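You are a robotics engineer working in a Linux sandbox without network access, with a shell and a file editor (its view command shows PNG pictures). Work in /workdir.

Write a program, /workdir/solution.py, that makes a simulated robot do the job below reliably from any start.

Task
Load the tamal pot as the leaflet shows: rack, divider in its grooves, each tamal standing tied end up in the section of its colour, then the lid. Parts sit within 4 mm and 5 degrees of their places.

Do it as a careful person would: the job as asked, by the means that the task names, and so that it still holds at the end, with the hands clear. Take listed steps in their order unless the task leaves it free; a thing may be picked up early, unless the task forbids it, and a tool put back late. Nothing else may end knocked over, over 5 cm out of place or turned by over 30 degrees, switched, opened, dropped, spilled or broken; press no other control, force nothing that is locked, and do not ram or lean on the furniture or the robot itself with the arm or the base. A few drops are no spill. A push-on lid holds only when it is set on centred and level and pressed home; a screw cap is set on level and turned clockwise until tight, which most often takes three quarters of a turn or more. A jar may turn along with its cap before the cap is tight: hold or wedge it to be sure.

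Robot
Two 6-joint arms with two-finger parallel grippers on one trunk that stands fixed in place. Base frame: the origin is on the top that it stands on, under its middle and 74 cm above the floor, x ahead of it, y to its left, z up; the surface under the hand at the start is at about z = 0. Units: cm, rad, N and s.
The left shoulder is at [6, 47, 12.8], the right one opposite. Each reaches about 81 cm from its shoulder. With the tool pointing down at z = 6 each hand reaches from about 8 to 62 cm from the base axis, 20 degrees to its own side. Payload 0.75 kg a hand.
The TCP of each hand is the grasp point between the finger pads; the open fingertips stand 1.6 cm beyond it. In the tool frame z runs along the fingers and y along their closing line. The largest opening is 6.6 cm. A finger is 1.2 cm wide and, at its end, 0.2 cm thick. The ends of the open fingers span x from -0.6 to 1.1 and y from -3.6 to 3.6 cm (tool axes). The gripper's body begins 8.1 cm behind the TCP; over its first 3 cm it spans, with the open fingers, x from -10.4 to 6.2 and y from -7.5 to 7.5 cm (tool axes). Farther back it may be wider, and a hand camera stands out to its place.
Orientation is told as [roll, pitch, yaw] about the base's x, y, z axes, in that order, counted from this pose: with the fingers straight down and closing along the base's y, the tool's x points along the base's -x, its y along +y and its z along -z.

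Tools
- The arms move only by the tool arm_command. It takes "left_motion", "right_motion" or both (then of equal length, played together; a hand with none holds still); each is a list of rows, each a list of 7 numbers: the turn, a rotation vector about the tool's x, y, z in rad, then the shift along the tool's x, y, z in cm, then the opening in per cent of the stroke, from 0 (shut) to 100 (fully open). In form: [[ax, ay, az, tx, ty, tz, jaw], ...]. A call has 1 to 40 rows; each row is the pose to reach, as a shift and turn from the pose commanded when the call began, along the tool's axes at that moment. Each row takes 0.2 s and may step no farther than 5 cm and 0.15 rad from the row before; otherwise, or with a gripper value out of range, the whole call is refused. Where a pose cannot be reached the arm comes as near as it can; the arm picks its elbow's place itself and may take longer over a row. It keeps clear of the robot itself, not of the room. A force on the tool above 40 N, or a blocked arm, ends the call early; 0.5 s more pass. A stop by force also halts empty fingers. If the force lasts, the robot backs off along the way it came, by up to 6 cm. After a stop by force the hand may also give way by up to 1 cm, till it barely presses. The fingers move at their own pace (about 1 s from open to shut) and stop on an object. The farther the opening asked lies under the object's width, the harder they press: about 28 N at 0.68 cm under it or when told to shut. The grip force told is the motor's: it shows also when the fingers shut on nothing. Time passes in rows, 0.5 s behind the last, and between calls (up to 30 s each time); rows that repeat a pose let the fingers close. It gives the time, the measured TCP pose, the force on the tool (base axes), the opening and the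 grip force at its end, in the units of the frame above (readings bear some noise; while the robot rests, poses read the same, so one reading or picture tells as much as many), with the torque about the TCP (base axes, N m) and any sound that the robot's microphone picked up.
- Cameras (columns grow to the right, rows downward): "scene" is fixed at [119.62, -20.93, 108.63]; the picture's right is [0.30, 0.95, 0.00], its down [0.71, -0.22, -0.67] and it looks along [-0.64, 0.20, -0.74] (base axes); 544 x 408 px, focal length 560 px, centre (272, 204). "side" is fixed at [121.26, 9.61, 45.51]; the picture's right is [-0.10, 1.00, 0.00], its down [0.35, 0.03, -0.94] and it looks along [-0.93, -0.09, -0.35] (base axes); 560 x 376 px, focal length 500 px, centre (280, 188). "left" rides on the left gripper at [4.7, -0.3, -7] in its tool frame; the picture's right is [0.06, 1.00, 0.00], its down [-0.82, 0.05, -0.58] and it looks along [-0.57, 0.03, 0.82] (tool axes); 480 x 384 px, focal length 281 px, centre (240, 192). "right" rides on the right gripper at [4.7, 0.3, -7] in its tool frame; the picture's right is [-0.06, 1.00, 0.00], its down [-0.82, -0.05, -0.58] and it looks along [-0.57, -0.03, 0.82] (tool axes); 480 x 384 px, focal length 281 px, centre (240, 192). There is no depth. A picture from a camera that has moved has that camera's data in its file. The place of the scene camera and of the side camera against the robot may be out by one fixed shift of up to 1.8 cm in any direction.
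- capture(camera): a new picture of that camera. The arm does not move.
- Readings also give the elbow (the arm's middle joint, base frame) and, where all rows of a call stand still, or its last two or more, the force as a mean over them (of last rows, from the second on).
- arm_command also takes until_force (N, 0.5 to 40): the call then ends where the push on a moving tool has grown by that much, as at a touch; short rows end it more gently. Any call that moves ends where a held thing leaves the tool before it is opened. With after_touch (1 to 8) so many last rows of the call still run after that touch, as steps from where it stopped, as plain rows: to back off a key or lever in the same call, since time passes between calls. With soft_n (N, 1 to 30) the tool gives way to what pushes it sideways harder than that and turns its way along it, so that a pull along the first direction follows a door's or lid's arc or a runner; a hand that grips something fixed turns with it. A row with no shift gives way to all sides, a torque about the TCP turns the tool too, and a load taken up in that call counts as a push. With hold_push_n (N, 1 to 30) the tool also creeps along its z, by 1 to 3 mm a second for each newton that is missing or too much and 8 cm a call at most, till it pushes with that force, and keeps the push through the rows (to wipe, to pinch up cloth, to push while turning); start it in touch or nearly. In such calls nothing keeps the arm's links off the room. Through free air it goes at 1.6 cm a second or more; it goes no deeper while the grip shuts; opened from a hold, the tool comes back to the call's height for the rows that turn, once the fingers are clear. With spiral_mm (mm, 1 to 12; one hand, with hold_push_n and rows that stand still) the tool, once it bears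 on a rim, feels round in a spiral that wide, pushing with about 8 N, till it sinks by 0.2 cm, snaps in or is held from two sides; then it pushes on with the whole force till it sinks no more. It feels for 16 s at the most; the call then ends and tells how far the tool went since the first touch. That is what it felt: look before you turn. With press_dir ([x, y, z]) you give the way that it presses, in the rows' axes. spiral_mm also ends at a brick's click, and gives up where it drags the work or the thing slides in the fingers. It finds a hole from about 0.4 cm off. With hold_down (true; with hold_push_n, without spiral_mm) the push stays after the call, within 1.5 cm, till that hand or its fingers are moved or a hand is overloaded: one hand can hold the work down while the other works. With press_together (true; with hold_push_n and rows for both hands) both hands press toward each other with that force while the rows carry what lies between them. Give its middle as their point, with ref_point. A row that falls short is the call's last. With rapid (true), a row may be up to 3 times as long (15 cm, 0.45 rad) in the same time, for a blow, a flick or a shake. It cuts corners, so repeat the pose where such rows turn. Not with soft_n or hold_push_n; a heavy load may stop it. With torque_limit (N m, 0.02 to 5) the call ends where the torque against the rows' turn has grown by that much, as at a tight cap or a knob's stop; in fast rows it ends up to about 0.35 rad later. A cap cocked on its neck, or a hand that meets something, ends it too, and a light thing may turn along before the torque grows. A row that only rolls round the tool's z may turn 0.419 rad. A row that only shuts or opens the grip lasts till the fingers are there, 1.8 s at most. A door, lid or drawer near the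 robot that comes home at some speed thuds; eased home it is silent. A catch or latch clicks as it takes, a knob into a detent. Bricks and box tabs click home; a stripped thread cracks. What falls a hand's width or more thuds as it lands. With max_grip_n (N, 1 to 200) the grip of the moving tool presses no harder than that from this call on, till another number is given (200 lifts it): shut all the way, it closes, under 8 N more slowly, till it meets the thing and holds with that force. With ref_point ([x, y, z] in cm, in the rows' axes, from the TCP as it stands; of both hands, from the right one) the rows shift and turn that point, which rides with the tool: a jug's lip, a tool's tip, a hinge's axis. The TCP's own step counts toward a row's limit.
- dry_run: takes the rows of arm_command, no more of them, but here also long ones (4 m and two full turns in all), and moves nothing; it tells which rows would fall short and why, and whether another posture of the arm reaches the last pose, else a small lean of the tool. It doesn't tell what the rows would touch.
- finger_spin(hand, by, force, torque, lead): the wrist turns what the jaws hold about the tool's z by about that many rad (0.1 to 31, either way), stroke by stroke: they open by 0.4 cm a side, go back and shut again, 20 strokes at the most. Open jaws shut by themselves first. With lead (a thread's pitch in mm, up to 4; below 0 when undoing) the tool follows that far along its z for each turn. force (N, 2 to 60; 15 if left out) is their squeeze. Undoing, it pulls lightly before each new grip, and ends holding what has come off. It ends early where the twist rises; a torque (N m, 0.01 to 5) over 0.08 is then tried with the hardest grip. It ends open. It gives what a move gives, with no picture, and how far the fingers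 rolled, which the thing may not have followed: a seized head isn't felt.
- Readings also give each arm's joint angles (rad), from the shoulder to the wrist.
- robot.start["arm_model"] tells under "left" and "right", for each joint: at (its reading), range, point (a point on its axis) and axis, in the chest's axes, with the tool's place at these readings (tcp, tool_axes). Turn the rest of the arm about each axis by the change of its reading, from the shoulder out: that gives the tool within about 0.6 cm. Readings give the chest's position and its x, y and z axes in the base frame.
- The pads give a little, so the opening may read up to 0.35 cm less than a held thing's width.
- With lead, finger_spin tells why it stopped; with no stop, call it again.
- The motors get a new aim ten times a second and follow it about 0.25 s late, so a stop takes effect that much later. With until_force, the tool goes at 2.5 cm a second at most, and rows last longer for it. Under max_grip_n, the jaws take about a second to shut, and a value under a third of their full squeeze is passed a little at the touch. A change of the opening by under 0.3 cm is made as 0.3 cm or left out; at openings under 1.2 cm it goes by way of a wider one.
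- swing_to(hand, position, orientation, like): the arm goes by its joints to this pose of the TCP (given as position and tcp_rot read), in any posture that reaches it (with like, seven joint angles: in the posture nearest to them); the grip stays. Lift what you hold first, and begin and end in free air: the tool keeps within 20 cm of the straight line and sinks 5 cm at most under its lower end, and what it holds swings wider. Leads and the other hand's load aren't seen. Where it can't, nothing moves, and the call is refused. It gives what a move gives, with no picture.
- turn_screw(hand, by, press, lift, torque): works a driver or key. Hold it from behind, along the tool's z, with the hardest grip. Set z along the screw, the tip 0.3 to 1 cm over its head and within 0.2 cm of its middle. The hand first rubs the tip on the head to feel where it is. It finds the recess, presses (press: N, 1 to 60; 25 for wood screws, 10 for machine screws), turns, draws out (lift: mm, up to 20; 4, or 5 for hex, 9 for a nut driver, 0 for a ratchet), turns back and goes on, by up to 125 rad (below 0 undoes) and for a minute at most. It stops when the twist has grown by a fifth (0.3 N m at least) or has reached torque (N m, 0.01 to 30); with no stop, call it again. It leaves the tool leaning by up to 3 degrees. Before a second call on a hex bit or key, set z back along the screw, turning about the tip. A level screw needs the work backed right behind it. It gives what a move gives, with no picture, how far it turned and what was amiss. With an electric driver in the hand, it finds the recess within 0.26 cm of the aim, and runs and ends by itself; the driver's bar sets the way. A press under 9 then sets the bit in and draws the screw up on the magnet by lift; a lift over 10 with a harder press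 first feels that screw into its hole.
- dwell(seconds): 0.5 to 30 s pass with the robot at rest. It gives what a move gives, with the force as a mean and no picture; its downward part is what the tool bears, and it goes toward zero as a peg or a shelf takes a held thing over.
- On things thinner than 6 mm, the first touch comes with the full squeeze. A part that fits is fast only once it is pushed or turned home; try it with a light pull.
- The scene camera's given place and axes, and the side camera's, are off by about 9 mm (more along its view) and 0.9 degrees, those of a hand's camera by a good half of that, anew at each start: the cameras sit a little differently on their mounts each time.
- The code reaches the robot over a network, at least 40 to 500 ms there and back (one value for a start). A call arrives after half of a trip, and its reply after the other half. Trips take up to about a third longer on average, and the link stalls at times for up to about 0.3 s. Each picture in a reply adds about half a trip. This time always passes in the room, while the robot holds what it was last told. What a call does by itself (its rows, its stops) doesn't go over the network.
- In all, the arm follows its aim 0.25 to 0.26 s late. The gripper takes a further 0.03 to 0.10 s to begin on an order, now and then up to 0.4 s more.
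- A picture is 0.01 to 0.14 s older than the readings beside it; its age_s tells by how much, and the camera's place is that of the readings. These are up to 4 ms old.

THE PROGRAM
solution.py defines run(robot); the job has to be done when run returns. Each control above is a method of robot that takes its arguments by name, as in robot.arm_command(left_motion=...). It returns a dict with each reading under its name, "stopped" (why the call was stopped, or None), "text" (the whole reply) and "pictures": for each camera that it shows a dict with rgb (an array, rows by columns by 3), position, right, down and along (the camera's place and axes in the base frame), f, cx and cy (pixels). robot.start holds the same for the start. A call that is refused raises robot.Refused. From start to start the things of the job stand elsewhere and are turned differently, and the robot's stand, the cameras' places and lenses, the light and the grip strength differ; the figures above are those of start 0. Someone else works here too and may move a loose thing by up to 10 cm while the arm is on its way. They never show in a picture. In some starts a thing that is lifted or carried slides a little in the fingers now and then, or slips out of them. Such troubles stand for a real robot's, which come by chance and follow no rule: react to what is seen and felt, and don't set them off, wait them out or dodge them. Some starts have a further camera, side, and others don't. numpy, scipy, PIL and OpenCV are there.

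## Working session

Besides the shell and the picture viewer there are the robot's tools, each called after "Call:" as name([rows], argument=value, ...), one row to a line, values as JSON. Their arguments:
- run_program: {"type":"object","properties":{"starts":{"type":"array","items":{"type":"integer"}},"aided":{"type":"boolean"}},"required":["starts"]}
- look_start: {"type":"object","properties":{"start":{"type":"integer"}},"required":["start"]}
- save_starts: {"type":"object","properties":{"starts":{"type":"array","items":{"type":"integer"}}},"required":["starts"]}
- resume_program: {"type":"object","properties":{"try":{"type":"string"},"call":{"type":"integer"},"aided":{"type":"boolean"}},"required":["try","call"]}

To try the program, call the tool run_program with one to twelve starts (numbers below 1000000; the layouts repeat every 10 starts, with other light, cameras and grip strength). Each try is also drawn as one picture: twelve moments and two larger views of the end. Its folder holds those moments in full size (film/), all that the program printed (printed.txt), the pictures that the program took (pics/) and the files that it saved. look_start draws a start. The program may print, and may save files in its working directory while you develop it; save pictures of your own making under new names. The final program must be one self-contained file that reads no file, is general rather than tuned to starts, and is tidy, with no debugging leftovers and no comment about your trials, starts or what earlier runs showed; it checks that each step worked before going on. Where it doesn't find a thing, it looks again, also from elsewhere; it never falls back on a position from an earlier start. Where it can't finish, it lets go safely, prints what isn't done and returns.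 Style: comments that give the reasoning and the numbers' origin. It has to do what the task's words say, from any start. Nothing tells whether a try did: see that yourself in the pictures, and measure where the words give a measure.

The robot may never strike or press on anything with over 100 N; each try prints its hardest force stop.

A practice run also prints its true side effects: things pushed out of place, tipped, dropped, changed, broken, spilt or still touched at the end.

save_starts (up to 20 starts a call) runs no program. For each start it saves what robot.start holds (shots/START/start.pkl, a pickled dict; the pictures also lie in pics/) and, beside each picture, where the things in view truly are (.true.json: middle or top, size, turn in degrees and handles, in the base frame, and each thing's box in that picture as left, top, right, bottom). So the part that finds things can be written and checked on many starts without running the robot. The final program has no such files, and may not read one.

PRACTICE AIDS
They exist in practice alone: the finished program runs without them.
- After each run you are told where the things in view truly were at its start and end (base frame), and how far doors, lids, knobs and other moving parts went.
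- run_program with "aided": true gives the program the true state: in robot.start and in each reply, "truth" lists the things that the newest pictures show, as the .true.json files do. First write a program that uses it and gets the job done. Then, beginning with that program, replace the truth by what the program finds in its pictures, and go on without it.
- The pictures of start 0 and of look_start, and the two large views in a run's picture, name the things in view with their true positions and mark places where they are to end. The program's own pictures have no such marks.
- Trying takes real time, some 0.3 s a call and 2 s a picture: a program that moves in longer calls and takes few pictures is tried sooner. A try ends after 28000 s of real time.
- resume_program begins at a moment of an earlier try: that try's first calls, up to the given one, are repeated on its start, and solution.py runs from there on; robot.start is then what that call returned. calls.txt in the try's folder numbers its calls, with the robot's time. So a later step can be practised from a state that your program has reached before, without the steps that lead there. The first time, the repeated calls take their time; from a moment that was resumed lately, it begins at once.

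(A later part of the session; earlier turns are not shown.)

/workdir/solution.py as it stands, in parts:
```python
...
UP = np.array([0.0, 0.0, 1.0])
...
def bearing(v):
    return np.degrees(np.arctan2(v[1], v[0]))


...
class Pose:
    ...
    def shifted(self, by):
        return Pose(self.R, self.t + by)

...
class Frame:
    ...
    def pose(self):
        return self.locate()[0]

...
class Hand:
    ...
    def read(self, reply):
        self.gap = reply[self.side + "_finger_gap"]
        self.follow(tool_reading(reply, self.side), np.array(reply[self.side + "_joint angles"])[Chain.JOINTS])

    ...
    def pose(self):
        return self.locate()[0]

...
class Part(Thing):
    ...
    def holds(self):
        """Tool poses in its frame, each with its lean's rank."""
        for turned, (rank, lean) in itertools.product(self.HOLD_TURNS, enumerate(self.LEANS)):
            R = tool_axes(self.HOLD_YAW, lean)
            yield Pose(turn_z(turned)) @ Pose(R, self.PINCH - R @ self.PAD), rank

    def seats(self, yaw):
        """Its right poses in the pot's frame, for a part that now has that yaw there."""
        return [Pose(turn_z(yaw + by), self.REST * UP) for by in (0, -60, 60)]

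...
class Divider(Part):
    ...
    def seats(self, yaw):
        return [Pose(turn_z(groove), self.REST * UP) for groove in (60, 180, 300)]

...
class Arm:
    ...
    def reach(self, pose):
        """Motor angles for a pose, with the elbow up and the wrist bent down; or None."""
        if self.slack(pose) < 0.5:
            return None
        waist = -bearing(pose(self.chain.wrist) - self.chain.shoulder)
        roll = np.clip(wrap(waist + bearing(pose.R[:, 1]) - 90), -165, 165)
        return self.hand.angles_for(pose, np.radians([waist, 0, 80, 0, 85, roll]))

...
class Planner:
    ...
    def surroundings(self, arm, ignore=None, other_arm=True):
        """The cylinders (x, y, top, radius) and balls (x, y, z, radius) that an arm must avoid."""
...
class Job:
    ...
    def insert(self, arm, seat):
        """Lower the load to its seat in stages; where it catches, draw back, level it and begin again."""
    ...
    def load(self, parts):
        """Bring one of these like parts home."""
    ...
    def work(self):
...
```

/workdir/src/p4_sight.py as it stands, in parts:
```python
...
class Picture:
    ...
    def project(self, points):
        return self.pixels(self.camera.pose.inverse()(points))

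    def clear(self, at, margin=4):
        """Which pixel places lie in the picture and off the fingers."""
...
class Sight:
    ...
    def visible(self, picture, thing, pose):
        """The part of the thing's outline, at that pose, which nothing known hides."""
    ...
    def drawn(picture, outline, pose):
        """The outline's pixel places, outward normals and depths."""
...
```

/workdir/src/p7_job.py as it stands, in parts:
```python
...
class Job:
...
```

Call:
run_program(starts=[5,0,2], aided=true)

```text
start 5: the program ran to its end; ended at 398 s after 178 calls; force stops 0; side effects: ts divider is still touched; picture: runs/017_start5/film.png
truly, at the start (base frame, cm): steaming rack middle [42.8, -18.0, 7.5], turned 135.0 degrees; pot divider middle [50.2, 3.2, 5.8], turned -165.0 degrees; green tamal middle [13.4, 19.1, 6.4], turned 135.0 degrees; green tamal middle [22.6, 19.8, 6.4], turned 135.0 degrees; green tamal middle [4.2, 18.4, 6.4], turned 135.0 degrees; red tamal middle [14.1, 28.3, 6.4], turned 135.0 degrees; red tamal middle [12.7, 9.9, 6.4], turned 135.0 degrees; red tamal middle [17.7, 14.8, 6.4], turned 135.0 degrees; pink tamal middle [18.4, 24.0, 6.4], turned 135.0 degrees; pink tamal middle [9.2, 23.3, 6.4], turned 135.0 degrees; pink tamal middle [8.5, 14.1, 6.4], turned 135.0 degrees; domed lid middle [62.8, -16.8, 5.0], turned 135.0 degrees; tamal pot middle [27.9, -1.1, 7.0], turned 135.0 degrees; tamal work board middle [36.4, -0.4, 1.5], turned 135.0 degrees; leaflet middle [21.4, -27.7, 13.3], turned 140.0 degrees
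truly, at the end (base frame, cm): steaming rack middle [28.0, -1.5, 7.9], turned 135.0 degrees; pot divider middle [29.5, -0.3, 19.5], turned 135.0 degrees; green tamal middle [13.4, 19.1, 6.4], turned 135.0 degrees; green tamal middle [22.6, 19.8, 6.4], turned 135.0 degrees; green tamal middle [4.2, 18.3, 6.4], turned 135.0 degrees; red tamal middle [14.1, 28.2, 6.4], turned 135.0 degrees; red tamal middle [12.7, 9.9, 6.4], turned 135.0 degrees; red tamal middle [17.7, 14.8, 6.4], turned 135.0 degrees; pink tamal middle [18.4, 24.0, 6.4], turned 135.0 degrees; pink tamal middle [9.2, 23.3, 6.4], turned 135.0 degrees; pink tamal middle [8.5, 14.1, 6.4], turned 135.0 degrees; domed lid middle [62.8, -16.9, 5.0], turned 135.0 degrees; tamal pot middle [28.0, -1.2, 7.0], turned 134.0 degrees; tamal work board middle [36.4, -0.4, 1.5], turned 135.0 degrees; leaflet middle [21.4, -27.7, 13.3], turned 140.0 degrees
.4, 1.7] 
156 |see d0.03 sc0.50 pot sh0.61 su2.5  |see d0.09 sc0.67 pot sh0.89 su1.5  |see d0.09 sc0.70 rack sh0.83 su1.5  |see d0.03 sc0.67 rack sh0.91 su5.4  |load sc0.50 ang-5 [-0.  -0.  -0.1] divider sh0.53 su2.7  divider sh0.76 su1.3  |at [ 0.26  0.41 10.72] tilt [-6.02 -2.  ] yaw 60.8 [-1.9, 6.7, 7.7] |CAUGHT 
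159 |see d0.03 sc0.64 pot sh0.89 su1.1  |see d0.12 sc0.66 pot sh0.93 su0.9  |see d0.09 sc0.74 rack sh0.89 su2.8  |see d0.03 sc0.64 rack sh0.88 su3.7  |load sc0.55 ang-1 [0.2 0.  0.2] divider sh0.83 su2.1  divider sh0.74 su1.7  |at [ 0.18  0.48 13.77] tilt [-5.59 -1.6 ] yaw 60.9 [-3.1, 3.8, -3.9] |shift [0.08 0.35 0.  ] 
170 |see d0.03 sc0.62 pot sh0.85 su0.5  |see d0.20 sc0.67 pot sh0.95 su0.4  |see d0.09 sc0.72 rack sh0.86 su0.6  |see d0.03 sc0.66 rack sh0.76 su1.0  |load sc0.52 ang-1 [0.1 0.  0.2] divider sh0.83 su2.1  divider sh0.65 su1.8  |at [ 0.04  0.52 11.86] tilt [0.07 0.43] yaw 59.9 [2.6, -2.9, 1.1] 
173 |see d0.03 sc0.57 pot sh0.71 su1.0  |see d0.11 sc0.67 pot sh0.93 su0.4  |see d0.09 sc0.72 rack sh0.87 su0.6  |see d0.03 sc0.67 rack sh0.90 su1.6  |load sc0.52 ang-1 [0. 0. 0.] divider sh0.77 su2.5  divider sh0.71 su1.9  |at [ 0.1   0.35 11.24] tilt [-0.69 -0.98] yaw 60.5 [2.2, -2.1, 4.3] 
177 |see d0.03 sc0.53 pot sh0.66 su0.7  |see d0.09 sc0.66 pot sh0.93 su0.7  |see d0.09 sc0.68 rack sh0.82 su2.7  |see d0.03 sc0.68 rack sh0.85 su8.5 REJ |load sc0.39 ang1 [-0.1  0.  -0. ] divider sh0.51 su2.5  divider sh0.57 su3.3  |at [ 0.09  0.36 10.84] tilt [ 0.35 -2.11] yaw 59.5 [-3.2, 6.3, 7.2] |CAUGHT 
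TROUBLE the divider doesn't go in
Traceback (most recent call last):
  File "solution.py", line 1535, in bring
    return self.load(parts)
           ~~~~~~~~~^^^^^^^
  File "solution.py", line 1511, in load
    self.insert(arm, seat)
    ~~~~~~~~~~~^^^^^^^^^^^
  File "solution.py", line 1479, in insert
    raise Failed(f"the {part.name} doesn't go in")
<run_path>.Failed: the divider doesn't go in

During handling of the above exception, another exception occurred:

Traceback (most recent call last):
  File "solution.py", line 1587, in run
    try: _run(L)
         ~~~~^^^
  File "solution.py", line 1559, in run
    job.work()
    ~~~~~~~~^^
  File "solution.py", line 1544, in work
    self.bring([self.divider])
    ~~~~~~~~~~^^^^^^^^^^^^^^^^
  File "solution.py", line 1538, in bring
    self.recover()
    ~~~~~~~~~~~~^^
  File "solution.py", line 1521, in recover
    raise Failed("still holding")
<run_path>.Failed: still holding
calls 178 cpu 80

start 0: the program ran to its end; ended at 16 s after 2 calls; force stops 0; side effects: none; picture: runs/017_start0/film.png
truly, at the start (base frame, cm): steaming rack middle [42.8, -18.0, 7.5], turned 135.0 degrees; pot divider middle [50.2, 3.2, 5.8], turned -165.0 degrees; green tamal middle [13.4, 19.1, 6.4], turned 135.0 degrees; green tamal middle [22.6, 19.8, 6.4], turned 135.0 degrees; green tamal middle [4.2, 18.4, 6.4], turned 135.0 degrees; red tamal middle [14.1, 28.3, 6.4], turned 135.0 degrees; red tamal middle [12.7, 9.9, 6.4], turned 135.0 degrees; red tamal middle [17.7, 14.8, 6.4], turned 135.0 degrees; pink tamal middle [18.4, 24.0, 6.4], turned 135.0 degrees; pink tamal middle [9.2, 23.3, 6.4], turned 135.0 degrees; pink tamal middle [8.5, 14.1, 6.4], turned 135.0 degrees; domed lid middle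 [62.8, -16.8, 5.0], turned 135.0 degrees; tamal pot middle [27.9, -1.1, 7.0], turned 135.0 degrees; tamal work board middle [36.4, -0.4, 1.5], turned 135.0 degrees; leaflet middle [19.0, -25.7, 13.3], turned 140.0 degrees
truly, at the end (base frame, cm): steaming rack middle [42.8, -18.0, 7.5], turned 135.0 degrees; pot divider middle [50.2, 3.2, 5.8], turned -165.0 degrees; green tamal middle [13.4, 19.1, 6.4], turned 135.0 degrees; green tamal middle [22.6, 19.8, 6.4], turned 135.0 degrees; green tamal middle [4.2, 18.4, 6.4], turned 135.0 degrees; red tamal middle [14.1, 28.3, 6.4], turned 135.0 degrees; red tamal middle [12.7, 9.9, 6.4], turned 135.0 degrees; red tamal middle [17.7, 14.8, 6.4], turned 135.0 degrees; pink tamal middle [18.4, 24.0, 6.4], turned 135.0 degrees; pink tamal middle [9.2, 23.3, 6.4], turned 135.0 degrees; pink tamal middle [8.5, 14.1, 6.4], turned 135.0 degrees; domed lid middle [62.8, -16.8, 5.0], turned 135.0 degrees; tamal pot middle [27.9, -1.1, 7.0], turned 135.0 degrees; tamal work board middle [36.4, -0.4, 1.5], turned 135.0 degrees; leaflet middle [19.0, -25.7, 13.3], turned 140.0 degrees

0 |disc pot sc0.74 [29.55  0.21] pot sh0.90 su2.0  |disc rack sc0.76 [ 42.88 -14.87] rack sh0.95 su1.1  |disc divider sc0.69 [50.57  3.99] divider sh0.92 su0.4  |disc lid sc0.75 [ 62.91 -14.42] lid sh0.97 su0.8  |disc leaflet sc0.75 [ 24.82 -16.32] leaflet sh0.88 su1.7  REFUSED 2 swing_to it found no way there; nothing moved
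Traceback (most recent call last):
  File "solution.py", line 1587, in run
    try: _run(L)
         ~~~~^^^
  File "solution.py", line 1559, in run
    job.work()
    ~~~~~~~~^^
  File "solution.py", line 1542, in work
    self.survey()
    ~~~~~~~~~~~^^
  File "solution.py", line 1334, in survey
    arm.start()
    ~~~~~~~~~^^
  File "solution.py", line 955, in start
    self.reply = self.robot.swing_to(
                 ~~~~~~~~~~~~~~~~~~~^
  File "solution.py", line 1576, in call
    try: r=f(**kw)
           ~^^^^^^
Refused: it found no way there; nothing moved
calls 2 cpu 15

start 2: the program ran to its end; ended at 501 s after 263 calls; force stops 0; side effects: none; picture: runs/017_start2/film.png
truly, at the start (base frame, cm): steaming rack middle [42.8, -18.0, 7.5], turned 135.0 degrees; pot divider middle [50.2, 3.2, 5.8], turned -165.0 degrees; green tamal middle [13.4, 19.1, 6.4], turned 135.0 degrees; green tamal middle [22.6, 19.8, 6.4], turned 135.0 degrees; green tamal middle [4.2, 18.4, 6.4], turned 135.0 degrees; red tamal middle [14.1, 28.3, 6.4], turned 135.0 degrees; red tamal middle [12.7, 9.9, 6.4], turned 135.0 degrees; red tamal middle [17.7, 14.8, 6.4], turned 135.0 degrees; pink tamal middle [18.4, 24.0, 6.4], turned 135.0 degrees; pink tamal middle [9.2, 23.3, 6.4], turned 135.0 degrees; pink tamal middle [8.5, 14.1, 6.4], turned 135.0 degrees; domed lid middle [62.8, -16.8, 5.0], turned 135.0 degrees; tamal pot middle [28.0, -1.1, 7.0], turned 135.0 degrees; tamal work board middle [36.4, -0.4, 1.5], turned 135.0 degrees; leaflet middle [22.0, -28.2, 14.4], turned 119.0 degrees
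truly, at the end (base frame, cm): steaming rack middle [28.1, -1.1, 7.9], turned 135.0 degrees; pot divider middle [29.6, 0.3, 8.8], turned 135.0 degrees; green tamal middle [22.6, -2.1, 9.4], turned -133.0 degrees; green tamal middle [27.3, -6.8, 9.4], turned -138.0 degrees; green tamal middle [25.4, -4.0, 9.4], turned 45.0 degrees; red tamal middle [14.2, 28.3, 6.4], turned 135.0 degrees; red tamal middle [12.7, 9.9, 6.4], turned 135.0 degrees; red tamal middle [31.8, -5.7, 9.4], turned 161.0 degrees; pink tamal middle [18.4, 24.0, 6.4], turned 135.0 degrees; pink tamal middle [9.2, 23.3, 6.4], turned 135.0 degrees; pink tamal middle [8.5, 14.1, 6.4], turned 135.0 degrees; domed lid middle [62.8, -16.9, 5.0], turned 135.0 degrees; tamal pot middle [28.0, -1.1, 7.0], turned 135.0 degrees; tamal work board middle [36.4, -0.4, 1.5], turned 135.0 degrees; leaflet middle [20.7, -28.3, 14.2], turned 119.0 degrees
.39 green tamal sh0.59 su0.9  
219 |gap 2.69 
223 |see d0.05 sc0.71 pot sh0.84 su0.4  |see d0.31 sc0.62 pot sh0.86 su1.0  |load sc0.38 ang2 [0.  0.  0.3] green tamal sh0.69 su0.9  green tamal sh0.49 su2.6  |at [ 4.53 -3.69 14.16] tilt [-0.47  0.8 ] yaw 0.1 [1.1, -0.3, -1.5] |shift [-0.  0.  0.] 
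227 |see d0.05 sc0.70 pot sh0.86 su1.0  |see d0.18 sc0.41 pot sh0.79 su0.9  |load sc0.24 ang4 [-0.1  0.   0.1] green tamal sh0.62 su0.6  green tamal sh0.33 su1.2 REJ |at [ 4.6  -3.67  4.11] tilt [0.15 1.28] yaw 0.1 [-0.1, -0.8, -1.3] 
229 |land [-0.04  0.2   0.18] 
230 |land [-0.02 -0.05  0.13] 
232 |see d0.05 sc0.70 pot sh0.90 su0.6  |see d0.09 sc0.38 pot sh0.72 su1.0  |load sc0.20 ang-1 [-0.1  0.  -0. ] |at [ 4.56 -3.4   3.2 ] tilt [-0.07 -0.1 ] yaw 0.1 [0.0, 0.3, 0.9] 
236 |see d0.23 sc0.33 green tamal sh0.67 su1.3  |see d0.16 sc0.25 green tamal sh0.41 su1.5 REJ |home [ 4.5  -3.31  3.02] tilt [-0.31  1.07] yaw 0.7 
== red tamal risk 4.3 left yaw -136 lean 35 seat -60 [18.4  14.33  1.19] 
238 |see d0.05 sc0.70 pot sh0.88 su0.7  
240 |see d0.25 sc0.35 red tamal sh0.55 su1.2  
243 |see d0.10 sc0.56 red tamal sh0.63 su1.3  
245 |gap 2.57 
249 |see d0.05 sc0.73 pot sh0.91 su0.4  |see d0.29 sc0.27 |load sc0.50 ang-1 [ 0.3 -0.  -0.1] red tamal sh0.78 su1.3  red tamal sh0.64 su0.7  |at [ 0.2   5.94 14.24] tilt [-2.94 -1.58] yaw -60.2 [-0.6, -0.4, 0.5] |shift [-0.  0.  0.] 
255 |see d0.05 sc0.70 pot sh0.82 su0.6  |see d0.22 sc0.37 pot sh0.71 su1.5  |load sc0.35 ang-1 [-0.3  0.   0.2] red tamal sh0.75 su1.0  red tamal sh0.61 su1.2  |at [0.66 5.54 3.84] tilt [1.71 1.97] yaw -60.4 [0.8, -1.7, -1.8] 
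257 |land [0.03 0.16 0.11] 
259 |see d0.05 sc0.71 pot sh0.83 su0.4  |see d0.10 sc0.34 pot sh0.66 su0.4  |load sc0.34 ang-1 [-0.  -0.  -0.2] red tamal sh0.79 su0.6  red tamal sh0.55 su1.3  |at [0.51 5.85 3.16] tilt [0.94 0.3 ] yaw -60.2 [2.1, -3.9, 1.2] 
263 |see d0.23 sc0.44 red tamal sh0.81 su0.7  |see d0.16 sc0.29 red tamal sh0.00 su0.0 REJ |home [0.52 5.93 3.02] tilt [0.37 0.32] yaw -60.4 
TROUBLE no arm reaches the red tamal

TROUBLE no arm reaches the red tamal

TROUBLE no arm reaches the red tamal
Traceback (most recent call last):
  File "solution.py", line 1587, in run
    try: _run(L)
         ~~~~^^^
  File "solution.py", line 1559, in run
    job.work()
    ~~~~~~~~^^
  File "solution.py", line 1553, in work
    self.bring(waiting)
    ~~~~~~~~~~^^^^^^^^^
  File "solution.py", line 1539, in bring
    raise Failed("gave up")
<run_path>.Failed: gave up
calls 263 cpu 99
```

```bash
cd /workdir; cat > dev/pr.sh <<'EOF'
#!/bin/sh
# pr.sh RUN from to : compact log
f=$(ls -d /workdir/runs/$1* | head -1)
awk -v a=${2:-0} -v b=${3:-99999} '{ if ($1 ~ /^[0-9]+$/) n=$1; if (n>=a && n<=b) print }' $f/printed.txt | sed -E 's/\|see d[0-9.]* sc[0-9.]* (pot|rack) sh[0-9.]* su[0-9.]* +//g; s/(divider|rack|lid|[a-z]+ tamal) sh/sh/g; s/  +/ /g' | grep -vE '^[0-9]+ *$' | cut -c1-${W:-260}
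EOF
chmod +x dev/pr.sh; dev/pr.sh 017_start5 45 178
```

```text
45 |see d0.11 sc0.24 |load sc0.65 ang0 [-0.1 -0. -0. ] sh0.90 su0.6 sh0.79 su0.5 |at [-0.28 -0.13 1.63] tilt [0.32 0.17] yaw 149.9 [1.2, 1.5, 0.4] 
48 |land [0.16 0.15 0.12] 
49 |land [ 0.09 -0.08 0.09] 
50 |land [ 0.11 -0.01 0.06] 
52 |see d0.09 sc0.19 |load sc0.63 ang0 [-0.2 -0. -0. ] sh0.88 su0.6 sh0.81 su0.9 |at [ 0.12 -0.11 0.48] tilt [-0.07 0.19] yaw 149.8 [0.6, 2.2, 0.0] 
53 |land [-0.02 0.2 0.08] 
54 |land [ 0.22 -0.02 0.11] 
55 |land [ 0.17 -0.03 0.08] 
56 |land [ 0.17 -0.03 0.09] 
57 |land [ 0.09 -0.02 0.1 ] 
59 |see d0.09 sc0.20 |load sc0.61 ang0 [-0.1 -0. 0.1] sh0.88 su0.6 sh0.81 su1.0 |at [ 0.09 -0.12 0.53] tilt [-0.04 0.13] yaw 149.8 [0.5, 2.0, -1.4] 
63 |home [ 0.09 -0.14 0.35] tilt [0.13 0.11] yaw 149.8 
65 |see d0.35 sc0.73 sh0.92 su1.2 
== divider risk 1.9 left yaw -75 lean 25 seat 60 [51.31 1.51 1.2 ] 
69 |see d0.23 sc0.67 sh0.88 su1.4 
71 |see d0.12 sc0.62 sh0.83 su1.9 
75 |gap 0.14 
79 |load sc0.56 ang0 [0. 0. 0.] sh0.86 su0.7 sh0.82 su1.8 |at [-0.02 0.3 13.82] tilt [-0.55 -0.65] yaw 59.9 [-0.2, 0.8, -0.6] |shift [ 0.06 -0.13 0. ] 
87 |load sc0.56 ang0 [0. 0. 0.] sh0.89 su1.0 sh0.79 su1.5 |at [ 0.07 -0.03 11.58] tilt [0.05 0.54] yaw 60.2 [-0.9, 1.2, -2.0] 
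90 |load sc0.54 ang-1 [ 0.1 -0. 0. ] sh0.71 su1.9 sh0.72 su1.3 |at [ 0.12 0.33 11.2 ] tilt [-0.72 -0.98] yaw 60.3 [0.1, 0.6, 0.5] 
94 REJ |load sc0.51 ang-6 [ 0.1 -0. -0.1] sh0.70 su2.9 sh0.76 su2.8 |at [ 0.26 0.46 10.77] tilt [-6.74 -2.14] yaw 60.8 [1.2, 3.6, 8.6] |CAUGHT 
97 |load sc0.54 ang1 [-0.1 0. -0. ] sh0.88 su2.9 sh0.79 su1.7 |at [ 0.23 0.43 13.8 ] tilt [-6.49 -1.46] yaw 60.4 [-1.4, 2.2, -2.5] |shift [0.08 0.28 0. ] 
101 |load sc0.56 ang2 [0. 0. 0.1] sh0.86 su3.2 sh0.76 su2.6 |at [-0.16 0.48 12.87] tilt [ 2.3 -0.76] yaw 59.8 [-2.8, 3.5, 1.7] |CAUGHT 
104 |load sc0.57 ang0 [-0.1 0. 0.1] sh0.83 su1.0 sh0.79 su2.4 |at [-0.12 0.69 13.86] tilt [ 2.26 -0.97] yaw 59.8 [1.1, -0.4, 0.4] |shift [0.08 0.26 0. ] 
111 |load sc0.57 ang0 [0. 0. 0.] sh0.77 su2.2 sh0.82 su2.1 |at [-0.01 0.66 12.86] tilt [-0.29 -0.63] yaw 60.1 [4.4, -1.5, 6.6] |CAUGHT 
114 |load sc0.55 ang0 [0. 0. 0.] sh0.83 su1.1 sh0.89 su2.1 |at [-0. 0.78 14.31] tilt [-0.47 -1.07] yaw 60.2 [-2.7, 3.7, -3.0] |shift [0.1 0.26 0. ] 
118 |load sc0.55 ang0 [0. 0. 0.] sh0.89 su0.9 sh0.84 su1.7 |at [ 0.09 0.48 12.74] tilt [-0.09 -0.71] yaw 60.0 [-2.0, 1.5, -1.4] |CAUGHT 
121 |load sc0.58 ang0 [-0.1 0. 0.1] sh0.89 su0.9 sh0.87 su2.0 |at [ 0.11 0.57 13.94] tilt [-0.12 -0.8 ] yaw 59.9 [-2.4, 4.1, -3.3] |shift [0.09 0.26 0. ] 
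125 |load sc0.56 ang0 [0. 0. 0.] sh0.84 su2.0 sh0.82 su1.6 |at [ 0.17 0.63 12.87] tilt [-0.66 -0.88] yaw 60.0 [-1.0, 1.1, 3.0] |CAUGHT 
128 |load sc0.57 ang0 [-0.1 0. 0.1] sh0.85 su0.8 sh0.82 su1.8 |at [ 0.21 0.83 13.83] tilt [-0.65 -1.12] yaw 60.0 [-2.5, 3.1, -2.4] |shift [0.09 0.27 0. ] 
134 |load sc0.56 ang0 [-0.1 0. 0.1] sh0.89 su1.0 sh0.68 su2.2 |at [-0.06 0.31 11.97] tilt [0.22 0.24] yaw 60.3 [-1.2, 2.3, -2.4] 
137 |load sc0.50 ang0 [0. 0. 0.] sh0.70 su2.1 sh0.76 su2.1 |at [ 0.01 0.3 11.19] tilt [-0.4 -1.15] yaw 60.4 [-0.3, 0.6, -0.1] 
141 |load sc0.53 ang-6 [ 0.1 -0. -0.1] sh0.77 su2.6 sh0.75 su1.8 |at [ 0.2 0.45 10.69] tilt [-6.11 -2.2 ] yaw 60.4 [0.0, 3.6, 7.7] |CAUGHT 
144 |load sc0.55 ang0 [0. 0. 0.] sh0.84 su2.6 sh0.78 su1.3 |at [ 0.2 0.52 14.03] tilt [-6.16 -2.27] yaw 60.4 [-0.6, 1.9, -1.2] |shift [0.07 0.31 0. ] 
149 |load sc0.52 ang0 [0. 0. 0.] sh0.84 su2.5 sh0.70 su2.4 |at [ 0.05 0.54 11.84] tilt [0.31 0.12] yaw 60.0 [0.9, -2.2, 1.2] 
152 |load sc0.50 ang-1 [ 0.1 -0. 0. ] sh0.64 su1.6 sh0.62 su3.2 |at [ 0.03 0.4 11.17] tilt [-0.83 -0.86] yaw 60.0 [-0.3, 0.4, 1.7] 
156 |load sc0.50 ang-5 [-0. -0. -0.1] sh0.53 su2.7 sh0.76 su1.3 |at [ 0.26 0.41 10.72] tilt [-6.02 -2. ] yaw 60.8 [-1.9, 6.7, 7.7] |CAUGHT 
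159 |load sc0.55 ang-1 [0.2 0. 0.2] sh0.83 su2.1 sh0.74 su1.7 |at [ 0.18 0.48 13.77] tilt [-5.59 -1.6 ] yaw 60.9 [-3.1, 3.8, -3.9] |shift [0.08 0.35 0. ] 
170 |load sc0.52 ang-1 [0.1 0. 0.2] sh0.83 su2.1 sh0.65 su1.8 |at [ 0.04 0.52 11.86] tilt [0.07 0.43] yaw 59.9 [2.6, -2.9, 1.1] 
173 |load sc0.52 ang-1 [0. 0. 0.] sh0.77 su2.5 sh0.71 su1.9 |at [ 0.1 0.35 11.24] tilt [-0.69 -0.98] yaw 60.5 [2.2, -2.1, 4.3] 
177 REJ |load sc0.39 ang1 [-0.1 0. -0. ] sh0.51 su2.5 sh0.57 su3.3 |at [ 0.09 0.36 10.84] tilt [ 0.35 -2.11] yaw 59.5 [-3.2, 6.3, 7.2] |CAUGHT 
TROUBLE the divider doesn't go in
Traceback (most recent call last):
 File "solution.py", line 1535, in bring
 return self.load(parts)
 ~~~~~~~~~^^^^^^^
 File "solution.py", line 1511, in load
 self.insert(arm, seat)
 ~~~~~~~~~~~^^^^^^^^^^^
 File "solution.py", line 1479, in insert
 raise Failed(f"the {part.name} doesn't go in")
<run_path>.Failed: the divider doesn't go in

During handling of the above exception, another exception occurred:

Traceback (most recent call last):
 File "solution.py", line 1587, in run
 try: _run(L)
 ~~~~^^^
 File "solution.py", line 1559, in run
 job.work()
 ~~~~~~~~^^
 File "solution.py", line 1544, in work
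 self.bring([self.divider])
 ~~~~~~~~~~^^^^^^^^^^^^^^^^
 File "solution.py", line 1538, in bring
 self.recover()
 ~~~~~~~~~~~~^^
 File "solution.py", line 1521, in recover
 raise Failed("still holding")
<run_path>.Failed: still holding
calls 178 cpu 80
```

```bash
cd /workdir && dev/pr.sh 017_start2 0 263 | grep -E "==|CAUGHT|home|gap|shift" | cut -c1-200 | sed -E 's/\|load.*\|at/at/' | head -40; cat > dev/state.py <<'EOF'
"""state.get(RUN, n): replays a logged try up to call n with the current solution (or its own) and gives (G, job, log)"""
import sys,pickle,glob,os,io,contextlib,numpy as np
class End(BaseException): pass
class Refused(Exception): pass
def get(name,upto=10**6,src=None,quiet=True):
    run=glob.glob(f'/workdir/runs/{name}*')[0]
    D=pickle.load(open(run+'/log.pkl','rb'))
    G={}; code=open(src or run+'/solution.py').read().split('# ---- development wrapper')[0]; exec(compile(code,src or run+'/solution.py','exec'),G)
    class Mock:
        def __init__(s): s.start=D['start']; s.log=[]; s.Refused=Refused
        def __getattr__(s,name):
            def call(**kw):
                if len(s.log)>=min(upto,len(D['log'])): raise End
                n,k,r=D['log'][len(s.log)]
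                if n!=name or k.get('camera')!=kw.get('camera'): print('DIVERGED at',len(s.log)+1,n,name,file=sys.stderr); raise End
                s.log.append((n,k,r))
                if isinstance(r,str): raise Refused(r)
                return r
            return call
    M=G['ROBOT']=Mock(); job=G['Job'](M)
    with contextlib.redirect_stdout(io.StringIO() if quiet else sys.stdout):
        try: job.work()
        except End: pass
        except G['Failed'] as e: print('failed',e,file=sys.stderr)
    return G,job,D
EOF
cat > tmp/a.py <<'EOF'
import sys; sys.path.insert(0,'dev'); import state, numpy as np
G,job,D=state.get('017_start2'); globals().update(G)
P=job.planner
def why(arm,pose,gap,around):
    q=arm.reach(pose)
    if q is None: return 'noreach'
    room=P.room(arm,q,gap,around); ends=np.minimum(q-arm.chain.low,arm.chain.high-q)
    return 'r%.1f(%d) e%.2f(%d)'%(room.min(),room.argmin(),ends.min(),ends.argmin())
for part in job.tamales:
    if part in job.done or part.colour!='red': continue
    print(part.pose.t,part.slot)
    for arm in job.arms:
        around=P.surroundings(arm,part,other_arm=False)
        for hold,rank in part.holds():
            pick=part.pose@hold
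            print(arm.side,'yaw %.0f lean %.0f'%(bearing(pick.R[:,1])-90,180-hold.tilt),why(arm,pick,3.8,around),why(arm,pick.shifted(11.5*UP),3.8,around),'|',*[why(arm,job.pot.pose@s@hold,3.8,around) for s in part.seats(0)])
EOF
python tmp/a.py
```

```text
== rack risk 0.3 right yaw 56 lean 25 seat 147 [ 42.75 -17.31 1.21] 
45 |gap 0.7 
49 |see d0.32 sc0.00 at [ 0.37 1.17 12.68] tilt [-0.22 -0.42] yaw 148.5 [0.1, -1.4, -1.9] |shift [0. 0. 0.] 
70 |home [ 0.01 -0.17 0.35] tilt [ 0.02 -0.72] yaw 146.5 
== divider risk 1.9 left yaw -76 lean 25 seat 60 [50.62 1.01 1.2 ] 
81 |gap 0.16 
85 at [-0.23 0.16 13.89] tilt [ 0.46 -0.66] yaw 60.4 [-2.7, 3.8, -3.0] |shift [ 0.03 -0.14 0. ] 
100 REJ at [ 0.35 0.47 10.78] tilt [-6.67 -1.74] yaw 60.9 [-1.3, 4.1, 7.4] |CAUGHT 
103 at [ 0.46 0.66 14.11] tilt [-7.13 -1.81] yaw 60.7 [0.8, -1.3, 0.0] |shift [0.21 0.18 0. ] 
120 at [ 0.34 0.39 10.69] tilt [-6.42 -1.94] yaw 60.5 [-1.7, 4.3, 4.4] |CAUGHT 
123 at [ 0.37 0.31 14.32] tilt [-6.49 -1.8 ] yaw 60.0 [-3.1, 4.8, -3.3] |shift [0.28 0.2 0. ] 
154 |see d0.23 sc0.61 sh0.71 su0.4 |see d0.15 sc0.53 sh0.75 su2.3 |home [0.07 0.13 2.94] tilt [-0.4 -0.04] yaw 60.1 
== green tamal risk 3.7 left yaw -136 lean 30 seat 0 [23.5 19.35 1.19] 
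163 |gap 2.54 
167 at [ 4.78 3.28 14.78] tilt [-1.26 0.35] yaw 0.5 [0.3, -1.1, 0.2] |shift [-0. 0. 0.] 
180 |see d0.23 sc0.23 sh0.52 su0.3 |see d0.15 sc0.26 sh0.49 su1.1 |home [4.63 3.51 3.1 ] tilt [-0.47 -0.04] yaw -0.7 
== green tamal risk 3.6 left yaw 44 lean 20 seat 180 [ 4.72 18.26 1.21] 
189 |gap 2.65 
193 at [ 4.11 0.53 14.89] tilt [-1.02 -2.13] yaw 179.6 [0.8, -0.9, -0.8] |shift [-0. 0. 0.] 
210 |see d0.23 sc0.34 sh0.66 su0.8 |see d0.15 sc0.30 sh0.43 su1.8 REJ |home [3.8 0.2 3.06] tilt [-0.23 0.06] yaw -179.7 
== green tamal risk 3.5 left yaw -136 lean 15 seat 0 [14.12 18.81 1.2 ] 
219 |gap 2.69 
223 at [ 4.53 -3.69 14.16] tilt [-0.47 0.8 ] yaw 0.1 [1.1, -0.3, -1.5] |shift [-0. 0. 0.] 
236 |see d0.23 sc0.33 sh0.67 su1.3 |see d0.16 sc0.25 sh0.41 su1.5 REJ |home [ 4.5 -3.31 3.02] tilt [-0.31 1.07] yaw 0.7 
== red tamal risk 4.3 left yaw -136 lean 35 seat -60 [18.4 14.33 1.19] 
245 |gap 2.57 
249 |see d0.29 sc0.27 at [ 0.2 5.94 14.24] tilt [-2.94 -1.58] yaw -60.2 [-0.6, -0.4, 0.5] |shift [-0. 0. 0.] 
263 |see d0.23 sc0.44 sh0.81 su0.7 |see d0.16 sc0.29 sh0.00 su0.0 REJ |home [0.52 5.93 3.02] tilt [0.37 0.32] yaw -60.4 
[13.25  9.38  1.19] NoneDIVERGED at 186 arm_command capture
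Traceback (most recent call last):
  File "/workdir/tmp/a.py", line 16, in <module>
    print(arm.side,'yaw %.0f lean %.0f'%(bearing(pick.R[:,1])-90,180-hold.tilt),why(arm,pick,3.8,around),why(arm,pick.shifted(11.5*UP),3.8,around),'|',*[why(arm,job.pot.pose@s@hold,3.8,around) for s in part.seats(0)])
                                                                                                                                                                                                          ~~~~~~~~~~^^^
  File "/workdir/runs/017_start2/solution.py", line 511, in seats
    return [self.section @ Pose(turn_z(by), (*self.slot, self.REST)) for by in (0, 180)]
                                            ^^^^^^^^^^^^^^^^^^^^^^^
TypeError: Value after * must be an iterable, not NoneType
```

```bash
cd /workdir && cat > dev/state.py <<'EOF'
"""state.get(RUN, n): replays a logged try up to call n with its own solution (or src) and gives (G, job, log)"""
import sys,pickle,glob,os,io,contextlib,numpy as np
class End(BaseException): pass
class Refused(Exception): pass
def side_of(k): return 'left' if 'left_motion' in k or k.get('hand')=='left' else 'right'
class Mock:
    Refused=Refused
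    def __init__(s,D,upto,hook=None): s.D=D; s.start=D['start']; s.log=[]; s.upto=upto; s.last=D['start']; s.hook=hook; s.extra=0
    def __getattr__(s,name):
        def call(**kw):
            L=s.D['log']
            if s.hook: s.hook()
            if len(s.log)>=min(s.upto,len(L)): raise End
            if name=='capture':
                while len(s.log)<len(L) and L[len(s.log)][0]!='capture':
                    s.log.append(L[len(s.log)])
                    if not isinstance(s.log[-1][2],str): s.last=s.log[-1][2]
                if len(s.log)>=len(L): raise End
            n,k,r=L[len(s.log)]
            if name!='capture' and n=='capture' and s.extra<12:
                s.extra+=1; return dict(s.last,stopped=None)
            s.extra=0
            if n!=name or k.get('camera')!=kw.get('camera'): print('DIVERGED at',len(s.log)+1,n,name,file=sys.stderr); raise End
            s.log.append((n,k,r))
            if isinstance(r,str): raise Refused(r)
            if name!='capture': s.last=r
            return r
        return call
def load(name,src=None):
    run=glob.glob(f'/workdir/runs/{name}*')[0]
    D=pickle.load(open(run+'/log.pkl','rb')); src=src or run+'/solution.py'
    G={}; exec(compile(open(src).read().split('# ---- development wrapper')[0],src,'exec'),G)
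    return G,D
def get(name,upto=10**6,src=None,quiet=True):
    G,D=load(name,src)
    M=G['ROBOT']=Mock(D,upto); job=G['Job'](M)
    with contextlib.redirect_stdout(io.StringIO() if quiet else sys.stdout):
        try: job.work()
        except End: pass
        except G['Failed'] as e: print('failed',e,file=sys.stderr)
    return G,job,D
EOF
python - <<'EOF'
s=open('/workdir/dev/replay.py').read()
a=s.index('class Mock'); b=s.index("M=G['ROBOT']")
s=s[:a]+s[b:].replace("Mock()","Mock(D,max(want) if want else 10**6,draw)")
s=s.replace("class End(BaseException): pass\nclass Refused(Exception): pass\n","sys.path.insert(0,'/workdir/dev'); from state import End,Refused,Mock\n")
open('/workdir/dev/replay.py','w').write(s)
EOF
python tmp/a.py
```

```text
[13.23  9.4   1.18] (3.9, 0.0)
left yaw -137 lean 15 r1.1(6) e1.10(4) r5.7(12) e0.74(4) | noreach r-0.0(5) e0.62(1)
left yaw -137 lean 20 r1.0(6) e1.13(4) r6.7(12) e0.78(4) | noreach r-0.0(5) e0.67(1)
left yaw -137 lean 10 r1.1(6) e1.06(4) r4.6(12) e0.69(4) | noreach r-0.0(5) e0.56(1)
left yaw -137 lean 25 r1.0(6) e1.13(2) r7.8(12) e0.82(4) | noreach r-0.0(5) e0.71(1)
left yaw -137 lean 30 r1.0(6) e1.09(2) r8.2(15) e0.85(4) | noreach r-0.0(5) e0.74(1)
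left yaw -137 lean 0 r1.1(6) e0.95(4) r2.7(12) e0.58(4) | r-0.0(1) e0.43(1) r-0.0(5) e0.37(1)
left yaw -137 lean 35 r1.0(6) e1.06(2) r8.2(15) e0.87(4) | noreach r-0.0(5) e0.77(1)
left yaw 43 lean 15 r1.1(2) e0.72(5) r5.6(11) e0.41(4) | r-0.0(5) e0.62(1) noreach
left yaw 43 lean 20 r1.0(2) e0.68(5) r5.0(11) e0.35(4) | r-0.0(5) e0.67(1) noreach
left yaw 43 lean 10 r1.1(2) e0.76(5) r6.2(11) e0.47(4) | r-0.0(5) e0.56(1) noreach
left yaw 43 lean 25 r1.0(2) e0.63(4) r4.2(14) e0.29(4) | r-0.0(5) e0.71(1) noreach
left yaw 43 lean 30 r0.6(29) e0.56(4) r3.0(14) e0.23(4) | r-0.0(5) e0.74(1) noreach
left yaw 43 lean 0 r1.1(2) e0.88(5) r7.6(11) e0.59(4) | r-0.0(5) e0.37(1) r-0.0(1) e0.43(1)
left yaw 43 lean 35 r-0.8(29) e0.49(4) r1.5(29) e0.18(4) | r-0.0(5) e0.77(1) noreach
right yaw -137 lean 15 noreach noreach | r-0.0(1) e0.80(1) noreach
right yaw -137 lean 20 noreach noreach | r-0.0(1) e0.86(1) noreach
right yaw -137 lean 10 noreach noreach | r-0.0(1) e0.74(1) noreach
right yaw -137 lean 25 noreach noreach | r-0.0(1) e0.91(1) noreach
right yaw -137 lean 30 noreach noreach | r-0.1(1) e0.95(1) noreach
right yaw -137 lean 0 noreach noreach | r-2.0(20) e0.60(1) noreach
right yaw -137 lean 35 noreach noreach | r-0.1(1) e0.98(1) noreach
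right yaw 43 lean 15 noreach noreach | noreach r-0.0(1) e0.80(1)
right yaw 43 lean 20 noreach r-5.5(23) e0.20(4) | noreach r-0.0(1) e0.86(1)
right yaw 43 lean 10 r-4.8(22) e0.05(1) noreach | noreach r-0.0(1) e0.74(1)
right yaw 43 lean 25 noreach r-4.7(23) e0.18(4) | noreach r-0.0(1) e0.91(1)
right yaw 43 lean 30 noreach r-4.8(24) e0.19(4) | noreach r-0.1(1) e0.95(1)
right yaw 43 lean 0 noreach noreach | noreach r-2.0(20) e0.60(1)
right yaw 43 lean 35 noreach r-4.5(24) e0.13(1) | noreach r-0.1(1) e0.98(1)
[14.98 28.17  1.2 ] (3.9, 0.0)
left yaw -136 lean 15 r1.1(2) e0.67(2) r8.2(15) e0.61(4) | noreach r-0.0(5) e0.62(1)
left yaw -136 lean 20 r1.1(2) e0.65(2) r8.2(15) e0.60(4) | noreach r-0.0(5) e0.67(1)
left yaw -136 lean 10 r1.1(2) e0.68(2) r8.2(15) e0.61(4) | noreach r-0.0(5) e0.56(1)
left yaw -136 lean 25 r1.0(2) e0.64(2) r8.2(15) e0.58(4) | noreach r-0.0(5) e0.71(1)
left yaw -136 lean 30 r1.0(2) e0.63(2) r8.2(15) e0.56(4) | noreach r-0.0(5) e0.74(1)
left yaw -136 lean 0 r1.1(1) e0.71(2) r8.2(15) e0.58(4) | r-0.0(1) e0.43(1) r-0.0(5) e0.37(1)
left yaw -136 lean 35 r1.0(2) e0.62(2) r8.2(15) e0.53(4) | noreach r-0.0(5) e0.77(1)
left yaw 44 lean 15 r1.1(6) e0.75(2) r8.2(15) e0.48(4) | r-0.0(5) e0.62(1) noreach
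left yaw 44 lean 20 r1.1(6) e0.75(5) r8.2(15) e0.44(4) | r-0.0(5) e0.67(1) noreach
left yaw 44 lean 10 r1.1(6) e0.74(2) r8.2(15) e0.52(4) | r-0.0(5) e0.56(1) noreach
left yaw 44 lean 25 r1.1(6) e0.68(5) r8.2(15) e0.40(4) | r-0.0(5) e0.71(1) noreach
left yaw 44 lean 30 r1.0(6) e0.61(5) r8.2(15) e0.36(4) | r-0.0(5) e0.74(1) noreach
left yaw 44 lean 0 r1.1(5) e0.71(2) r8.2(15) e0.57(4) | r-0.0(5) e0.37(1) r-0.0(1) e0.43(1)
left yaw 44 lean 35 r1.0(6) e0.56(5) r8.2(15) e0.32(4) | r-0.0(5) e0.77(1) noreach
right yaw -136 lean 15 noreach noreach | r-0.0(1) e0.80(1) noreach
right yaw -136 lean 20 noreach noreach | r-0.0(1) e0.86(1) noreach
right yaw -136 lean 10 noreach noreach | r-0.0(1) e0.74(1) noreach
right yaw -136 lean 25 noreach noreach | r-0.0(1) e0.91(1) noreach
right yaw -136 lean 30 noreach noreach | r-0.1(1) e0.95(1) noreach
right yaw -136 lean 0 noreach noreach | r-2.0(20) e0.60(1) noreach
right yaw -136 lean 35 noreach noreach | r-0.1(1) e0.98(1) noreach
right yaw 44 lean 15 noreach noreach | noreach r-0.0(1) e0.80(1)
right yaw 44 lean 20 noreach noreach | noreach r-0.0(1) e0.86(1)
right yaw 44 lean 10 noreach noreach | noreach r-0.0(1) e0.74(1)
right yaw 44 lean 25 noreach noreach | noreach r-0.0(1) e0.91(1)
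right yaw 44 lean 30 noreach noreach | noreach r-0.1(1) e0.95(1)
right yaw 44 lean 0 noreach noreach | noreach r-2.0(20) e0.60(1)
right yaw 44 lean 35 noreach noreach | noreach r-0.1(1) e0.98(1)failed gave up
```

```bash
cd /workdir && python - <<'EOF'
import pickle,glob
D=pickle.load(open('runs/017_start5/log.pkl','rb'))
for i in (78,79,86,87):
    n,k,r=D['log'][i-1]
    print(i,n,k,[t for t in r.get('truth',[]) if 'divider' in str(t.get('name',t)) or 'tamal pot' in str(t)  or 'rack' in str(t)] )
EOF
```

```text
78 capture {'camera': 'right'} [{'name': 'steaming rack', 'centre': [27.7, -1.1, 7.9], 'size': [15.5, 15.3, 12.5], 'yaw': 135.0, 'tilt': 0, 'foot_top_z': [1.6, 14.1]}, {'name': 'pot divider', 'centre': [29.5, 0.2, 19.7], 'size': [14.6, 12.7, 9.2], 'yaw': 135.0, 'tilt': 1, 'foot_top_z': [15.0, 24.3]}, {'name': 'tamal pot', 'centre': [27.9, -1.1, 7.0], 'size': [23.2, 17.2, 11.5], 'yaw': 135.0, 'tilt': 0, 'foot_top_z': [1.2, 12.7]}]
79 capture {'camera': 'left'} [{'name': 'steaming rack', 'centre': [27.7, -1.1, 7.9], 'size': [15.5, 15.3, 12.5], 'yaw': 135.0, 'tilt': 0, 'foot_top_z': [1.6, 14.1]}, {'name': 'pot divider', 'centre': [29.5, 0.2, 19.7], 'size': [14.6, 12.7, 9.2], 'yaw': 135.0, 'tilt': 1, 'foot_top_z': [15.0, 24.3]}, {'name': 'tamal pot', 'centre': [27.9, -1.1, 7.0], 'size': [23.2, 17.2, 11.5], 'yaw': 135.0, 'tilt': 0, 'foot_top_z': [1.2, 12.7]}]
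86 capture {'camera': 'right'} [{'name': 'steaming rack', 'centre': [27.8, -1.2, 7.9], 'size': [15.5, 15.3, 12.5], 'yaw': 135.0, 'tilt': 0, 'foot_top_z': [1.6, 14.1]}, {'name': 'pot divider', 'centre': [29.2, 0.3, 17.5], 'size': [14.6, 12.7, 9.2], 'yaw': 135.0, 'tilt': 1, 'foot_top_z': [12.7, 22.2]}, {'name': 'tamal pot', 'centre': [27.9, -1.1, 7.0], 'size': [23.2, 17.2, 11.5], 'yaw': 135.0, 'tilt': 0, 'foot_top_z': [1.2, 12.7]}]
87 capture {'camera': 'left'} [{'name': 'steaming rack', 'centre': [27.8, -1.2, 7.9], 'size': [15.5, 15.3, 12.5], 'yaw': 135.0, 'tilt': 0, 'foot_top_z': [1.6, 14.1]}, {'name': 'pot divider', 'centre': [29.2, 0.3, 17.5], 'size': [14.6, 12.7, 9.2], 'yaw': 135.0, 'tilt': 1, 'foot_top_z': [12.7, 22.2]}, {'name': 'tamal pot', 'centre': [27.9, -1.1, 7.0], 'size': [23.2, 17.2, 11.5], 'yaw': 135.0, 'tilt': 0, 'foot_top_z': [1.2, 12.7]}]
```

```bash
cd /workdir && cat > tmp/a.py <<'EOF'
import sys; sys.path.insert(0,'dev'); import state, numpy as np, cv2
G,D=state.load(sys.argv[1]); globals().update(G)
want=[int(a) for a in sys.argv[2:]]
M=G['ROBOT']=state.Mock(D,max(want)+1); job=G['Job'](M)
ims=[]
osl=Job.see_load
def sl(self,arm,pictures):
    r=osl(self,arm,pictures)
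    if len(M.log) in want:
        for pic in pictures:
            sc=5; c=pic.project(self.pot.pose([0,0,14]))
            if pic.fingers is arm.fingers: sc=2.4; c=np.array([240,150])
            w=int(400/sc); x0,y0=np.int32(np.clip(c-w,0,None))
            im=cv2.resize((pic.rgb[y0:y0+2*w,x0:x0+2*w,::-1]**0.85*255).astype(np.uint8),None,fx=sc,fy=sc,interpolation=cv2.INTER_CUBIC)
            for t,col in ((self.pot,(0,255,255)),(self.rack,(255,255,0)),(arm.load,(0,0,255))):
                o=self.sight.visible(pic,t,t.pose); at,n,d=self.sight.drawn(pic,o,t.pose)
                for a in at[pic.clear(at)]: cv2.circle(im,tuple(np.int32(((a-[x0,y0]+.5)*sc-.5)*16)),22,col,-1,cv2.LINE_AA,4)
            ims.append(cv2.copyMakeBorder(im,0,max(0,800-im.shape[0]),0,max(0,800-im.shape[1]),0)[:800,:800])
    return r
Job.see_load=sl
import io,contextlib
with contextlib.redirect_stdout(io.StringIO()):
    try: job.work()
    except state.End: pass
cv2.imwrite('tmp/m.png',np.vstack([np.hstack(ims[i:i+2]) for i in range(0,len(ims),2)]))
EOF
python tmp/a.py 017_start5 79
```

```text
(no output)
```

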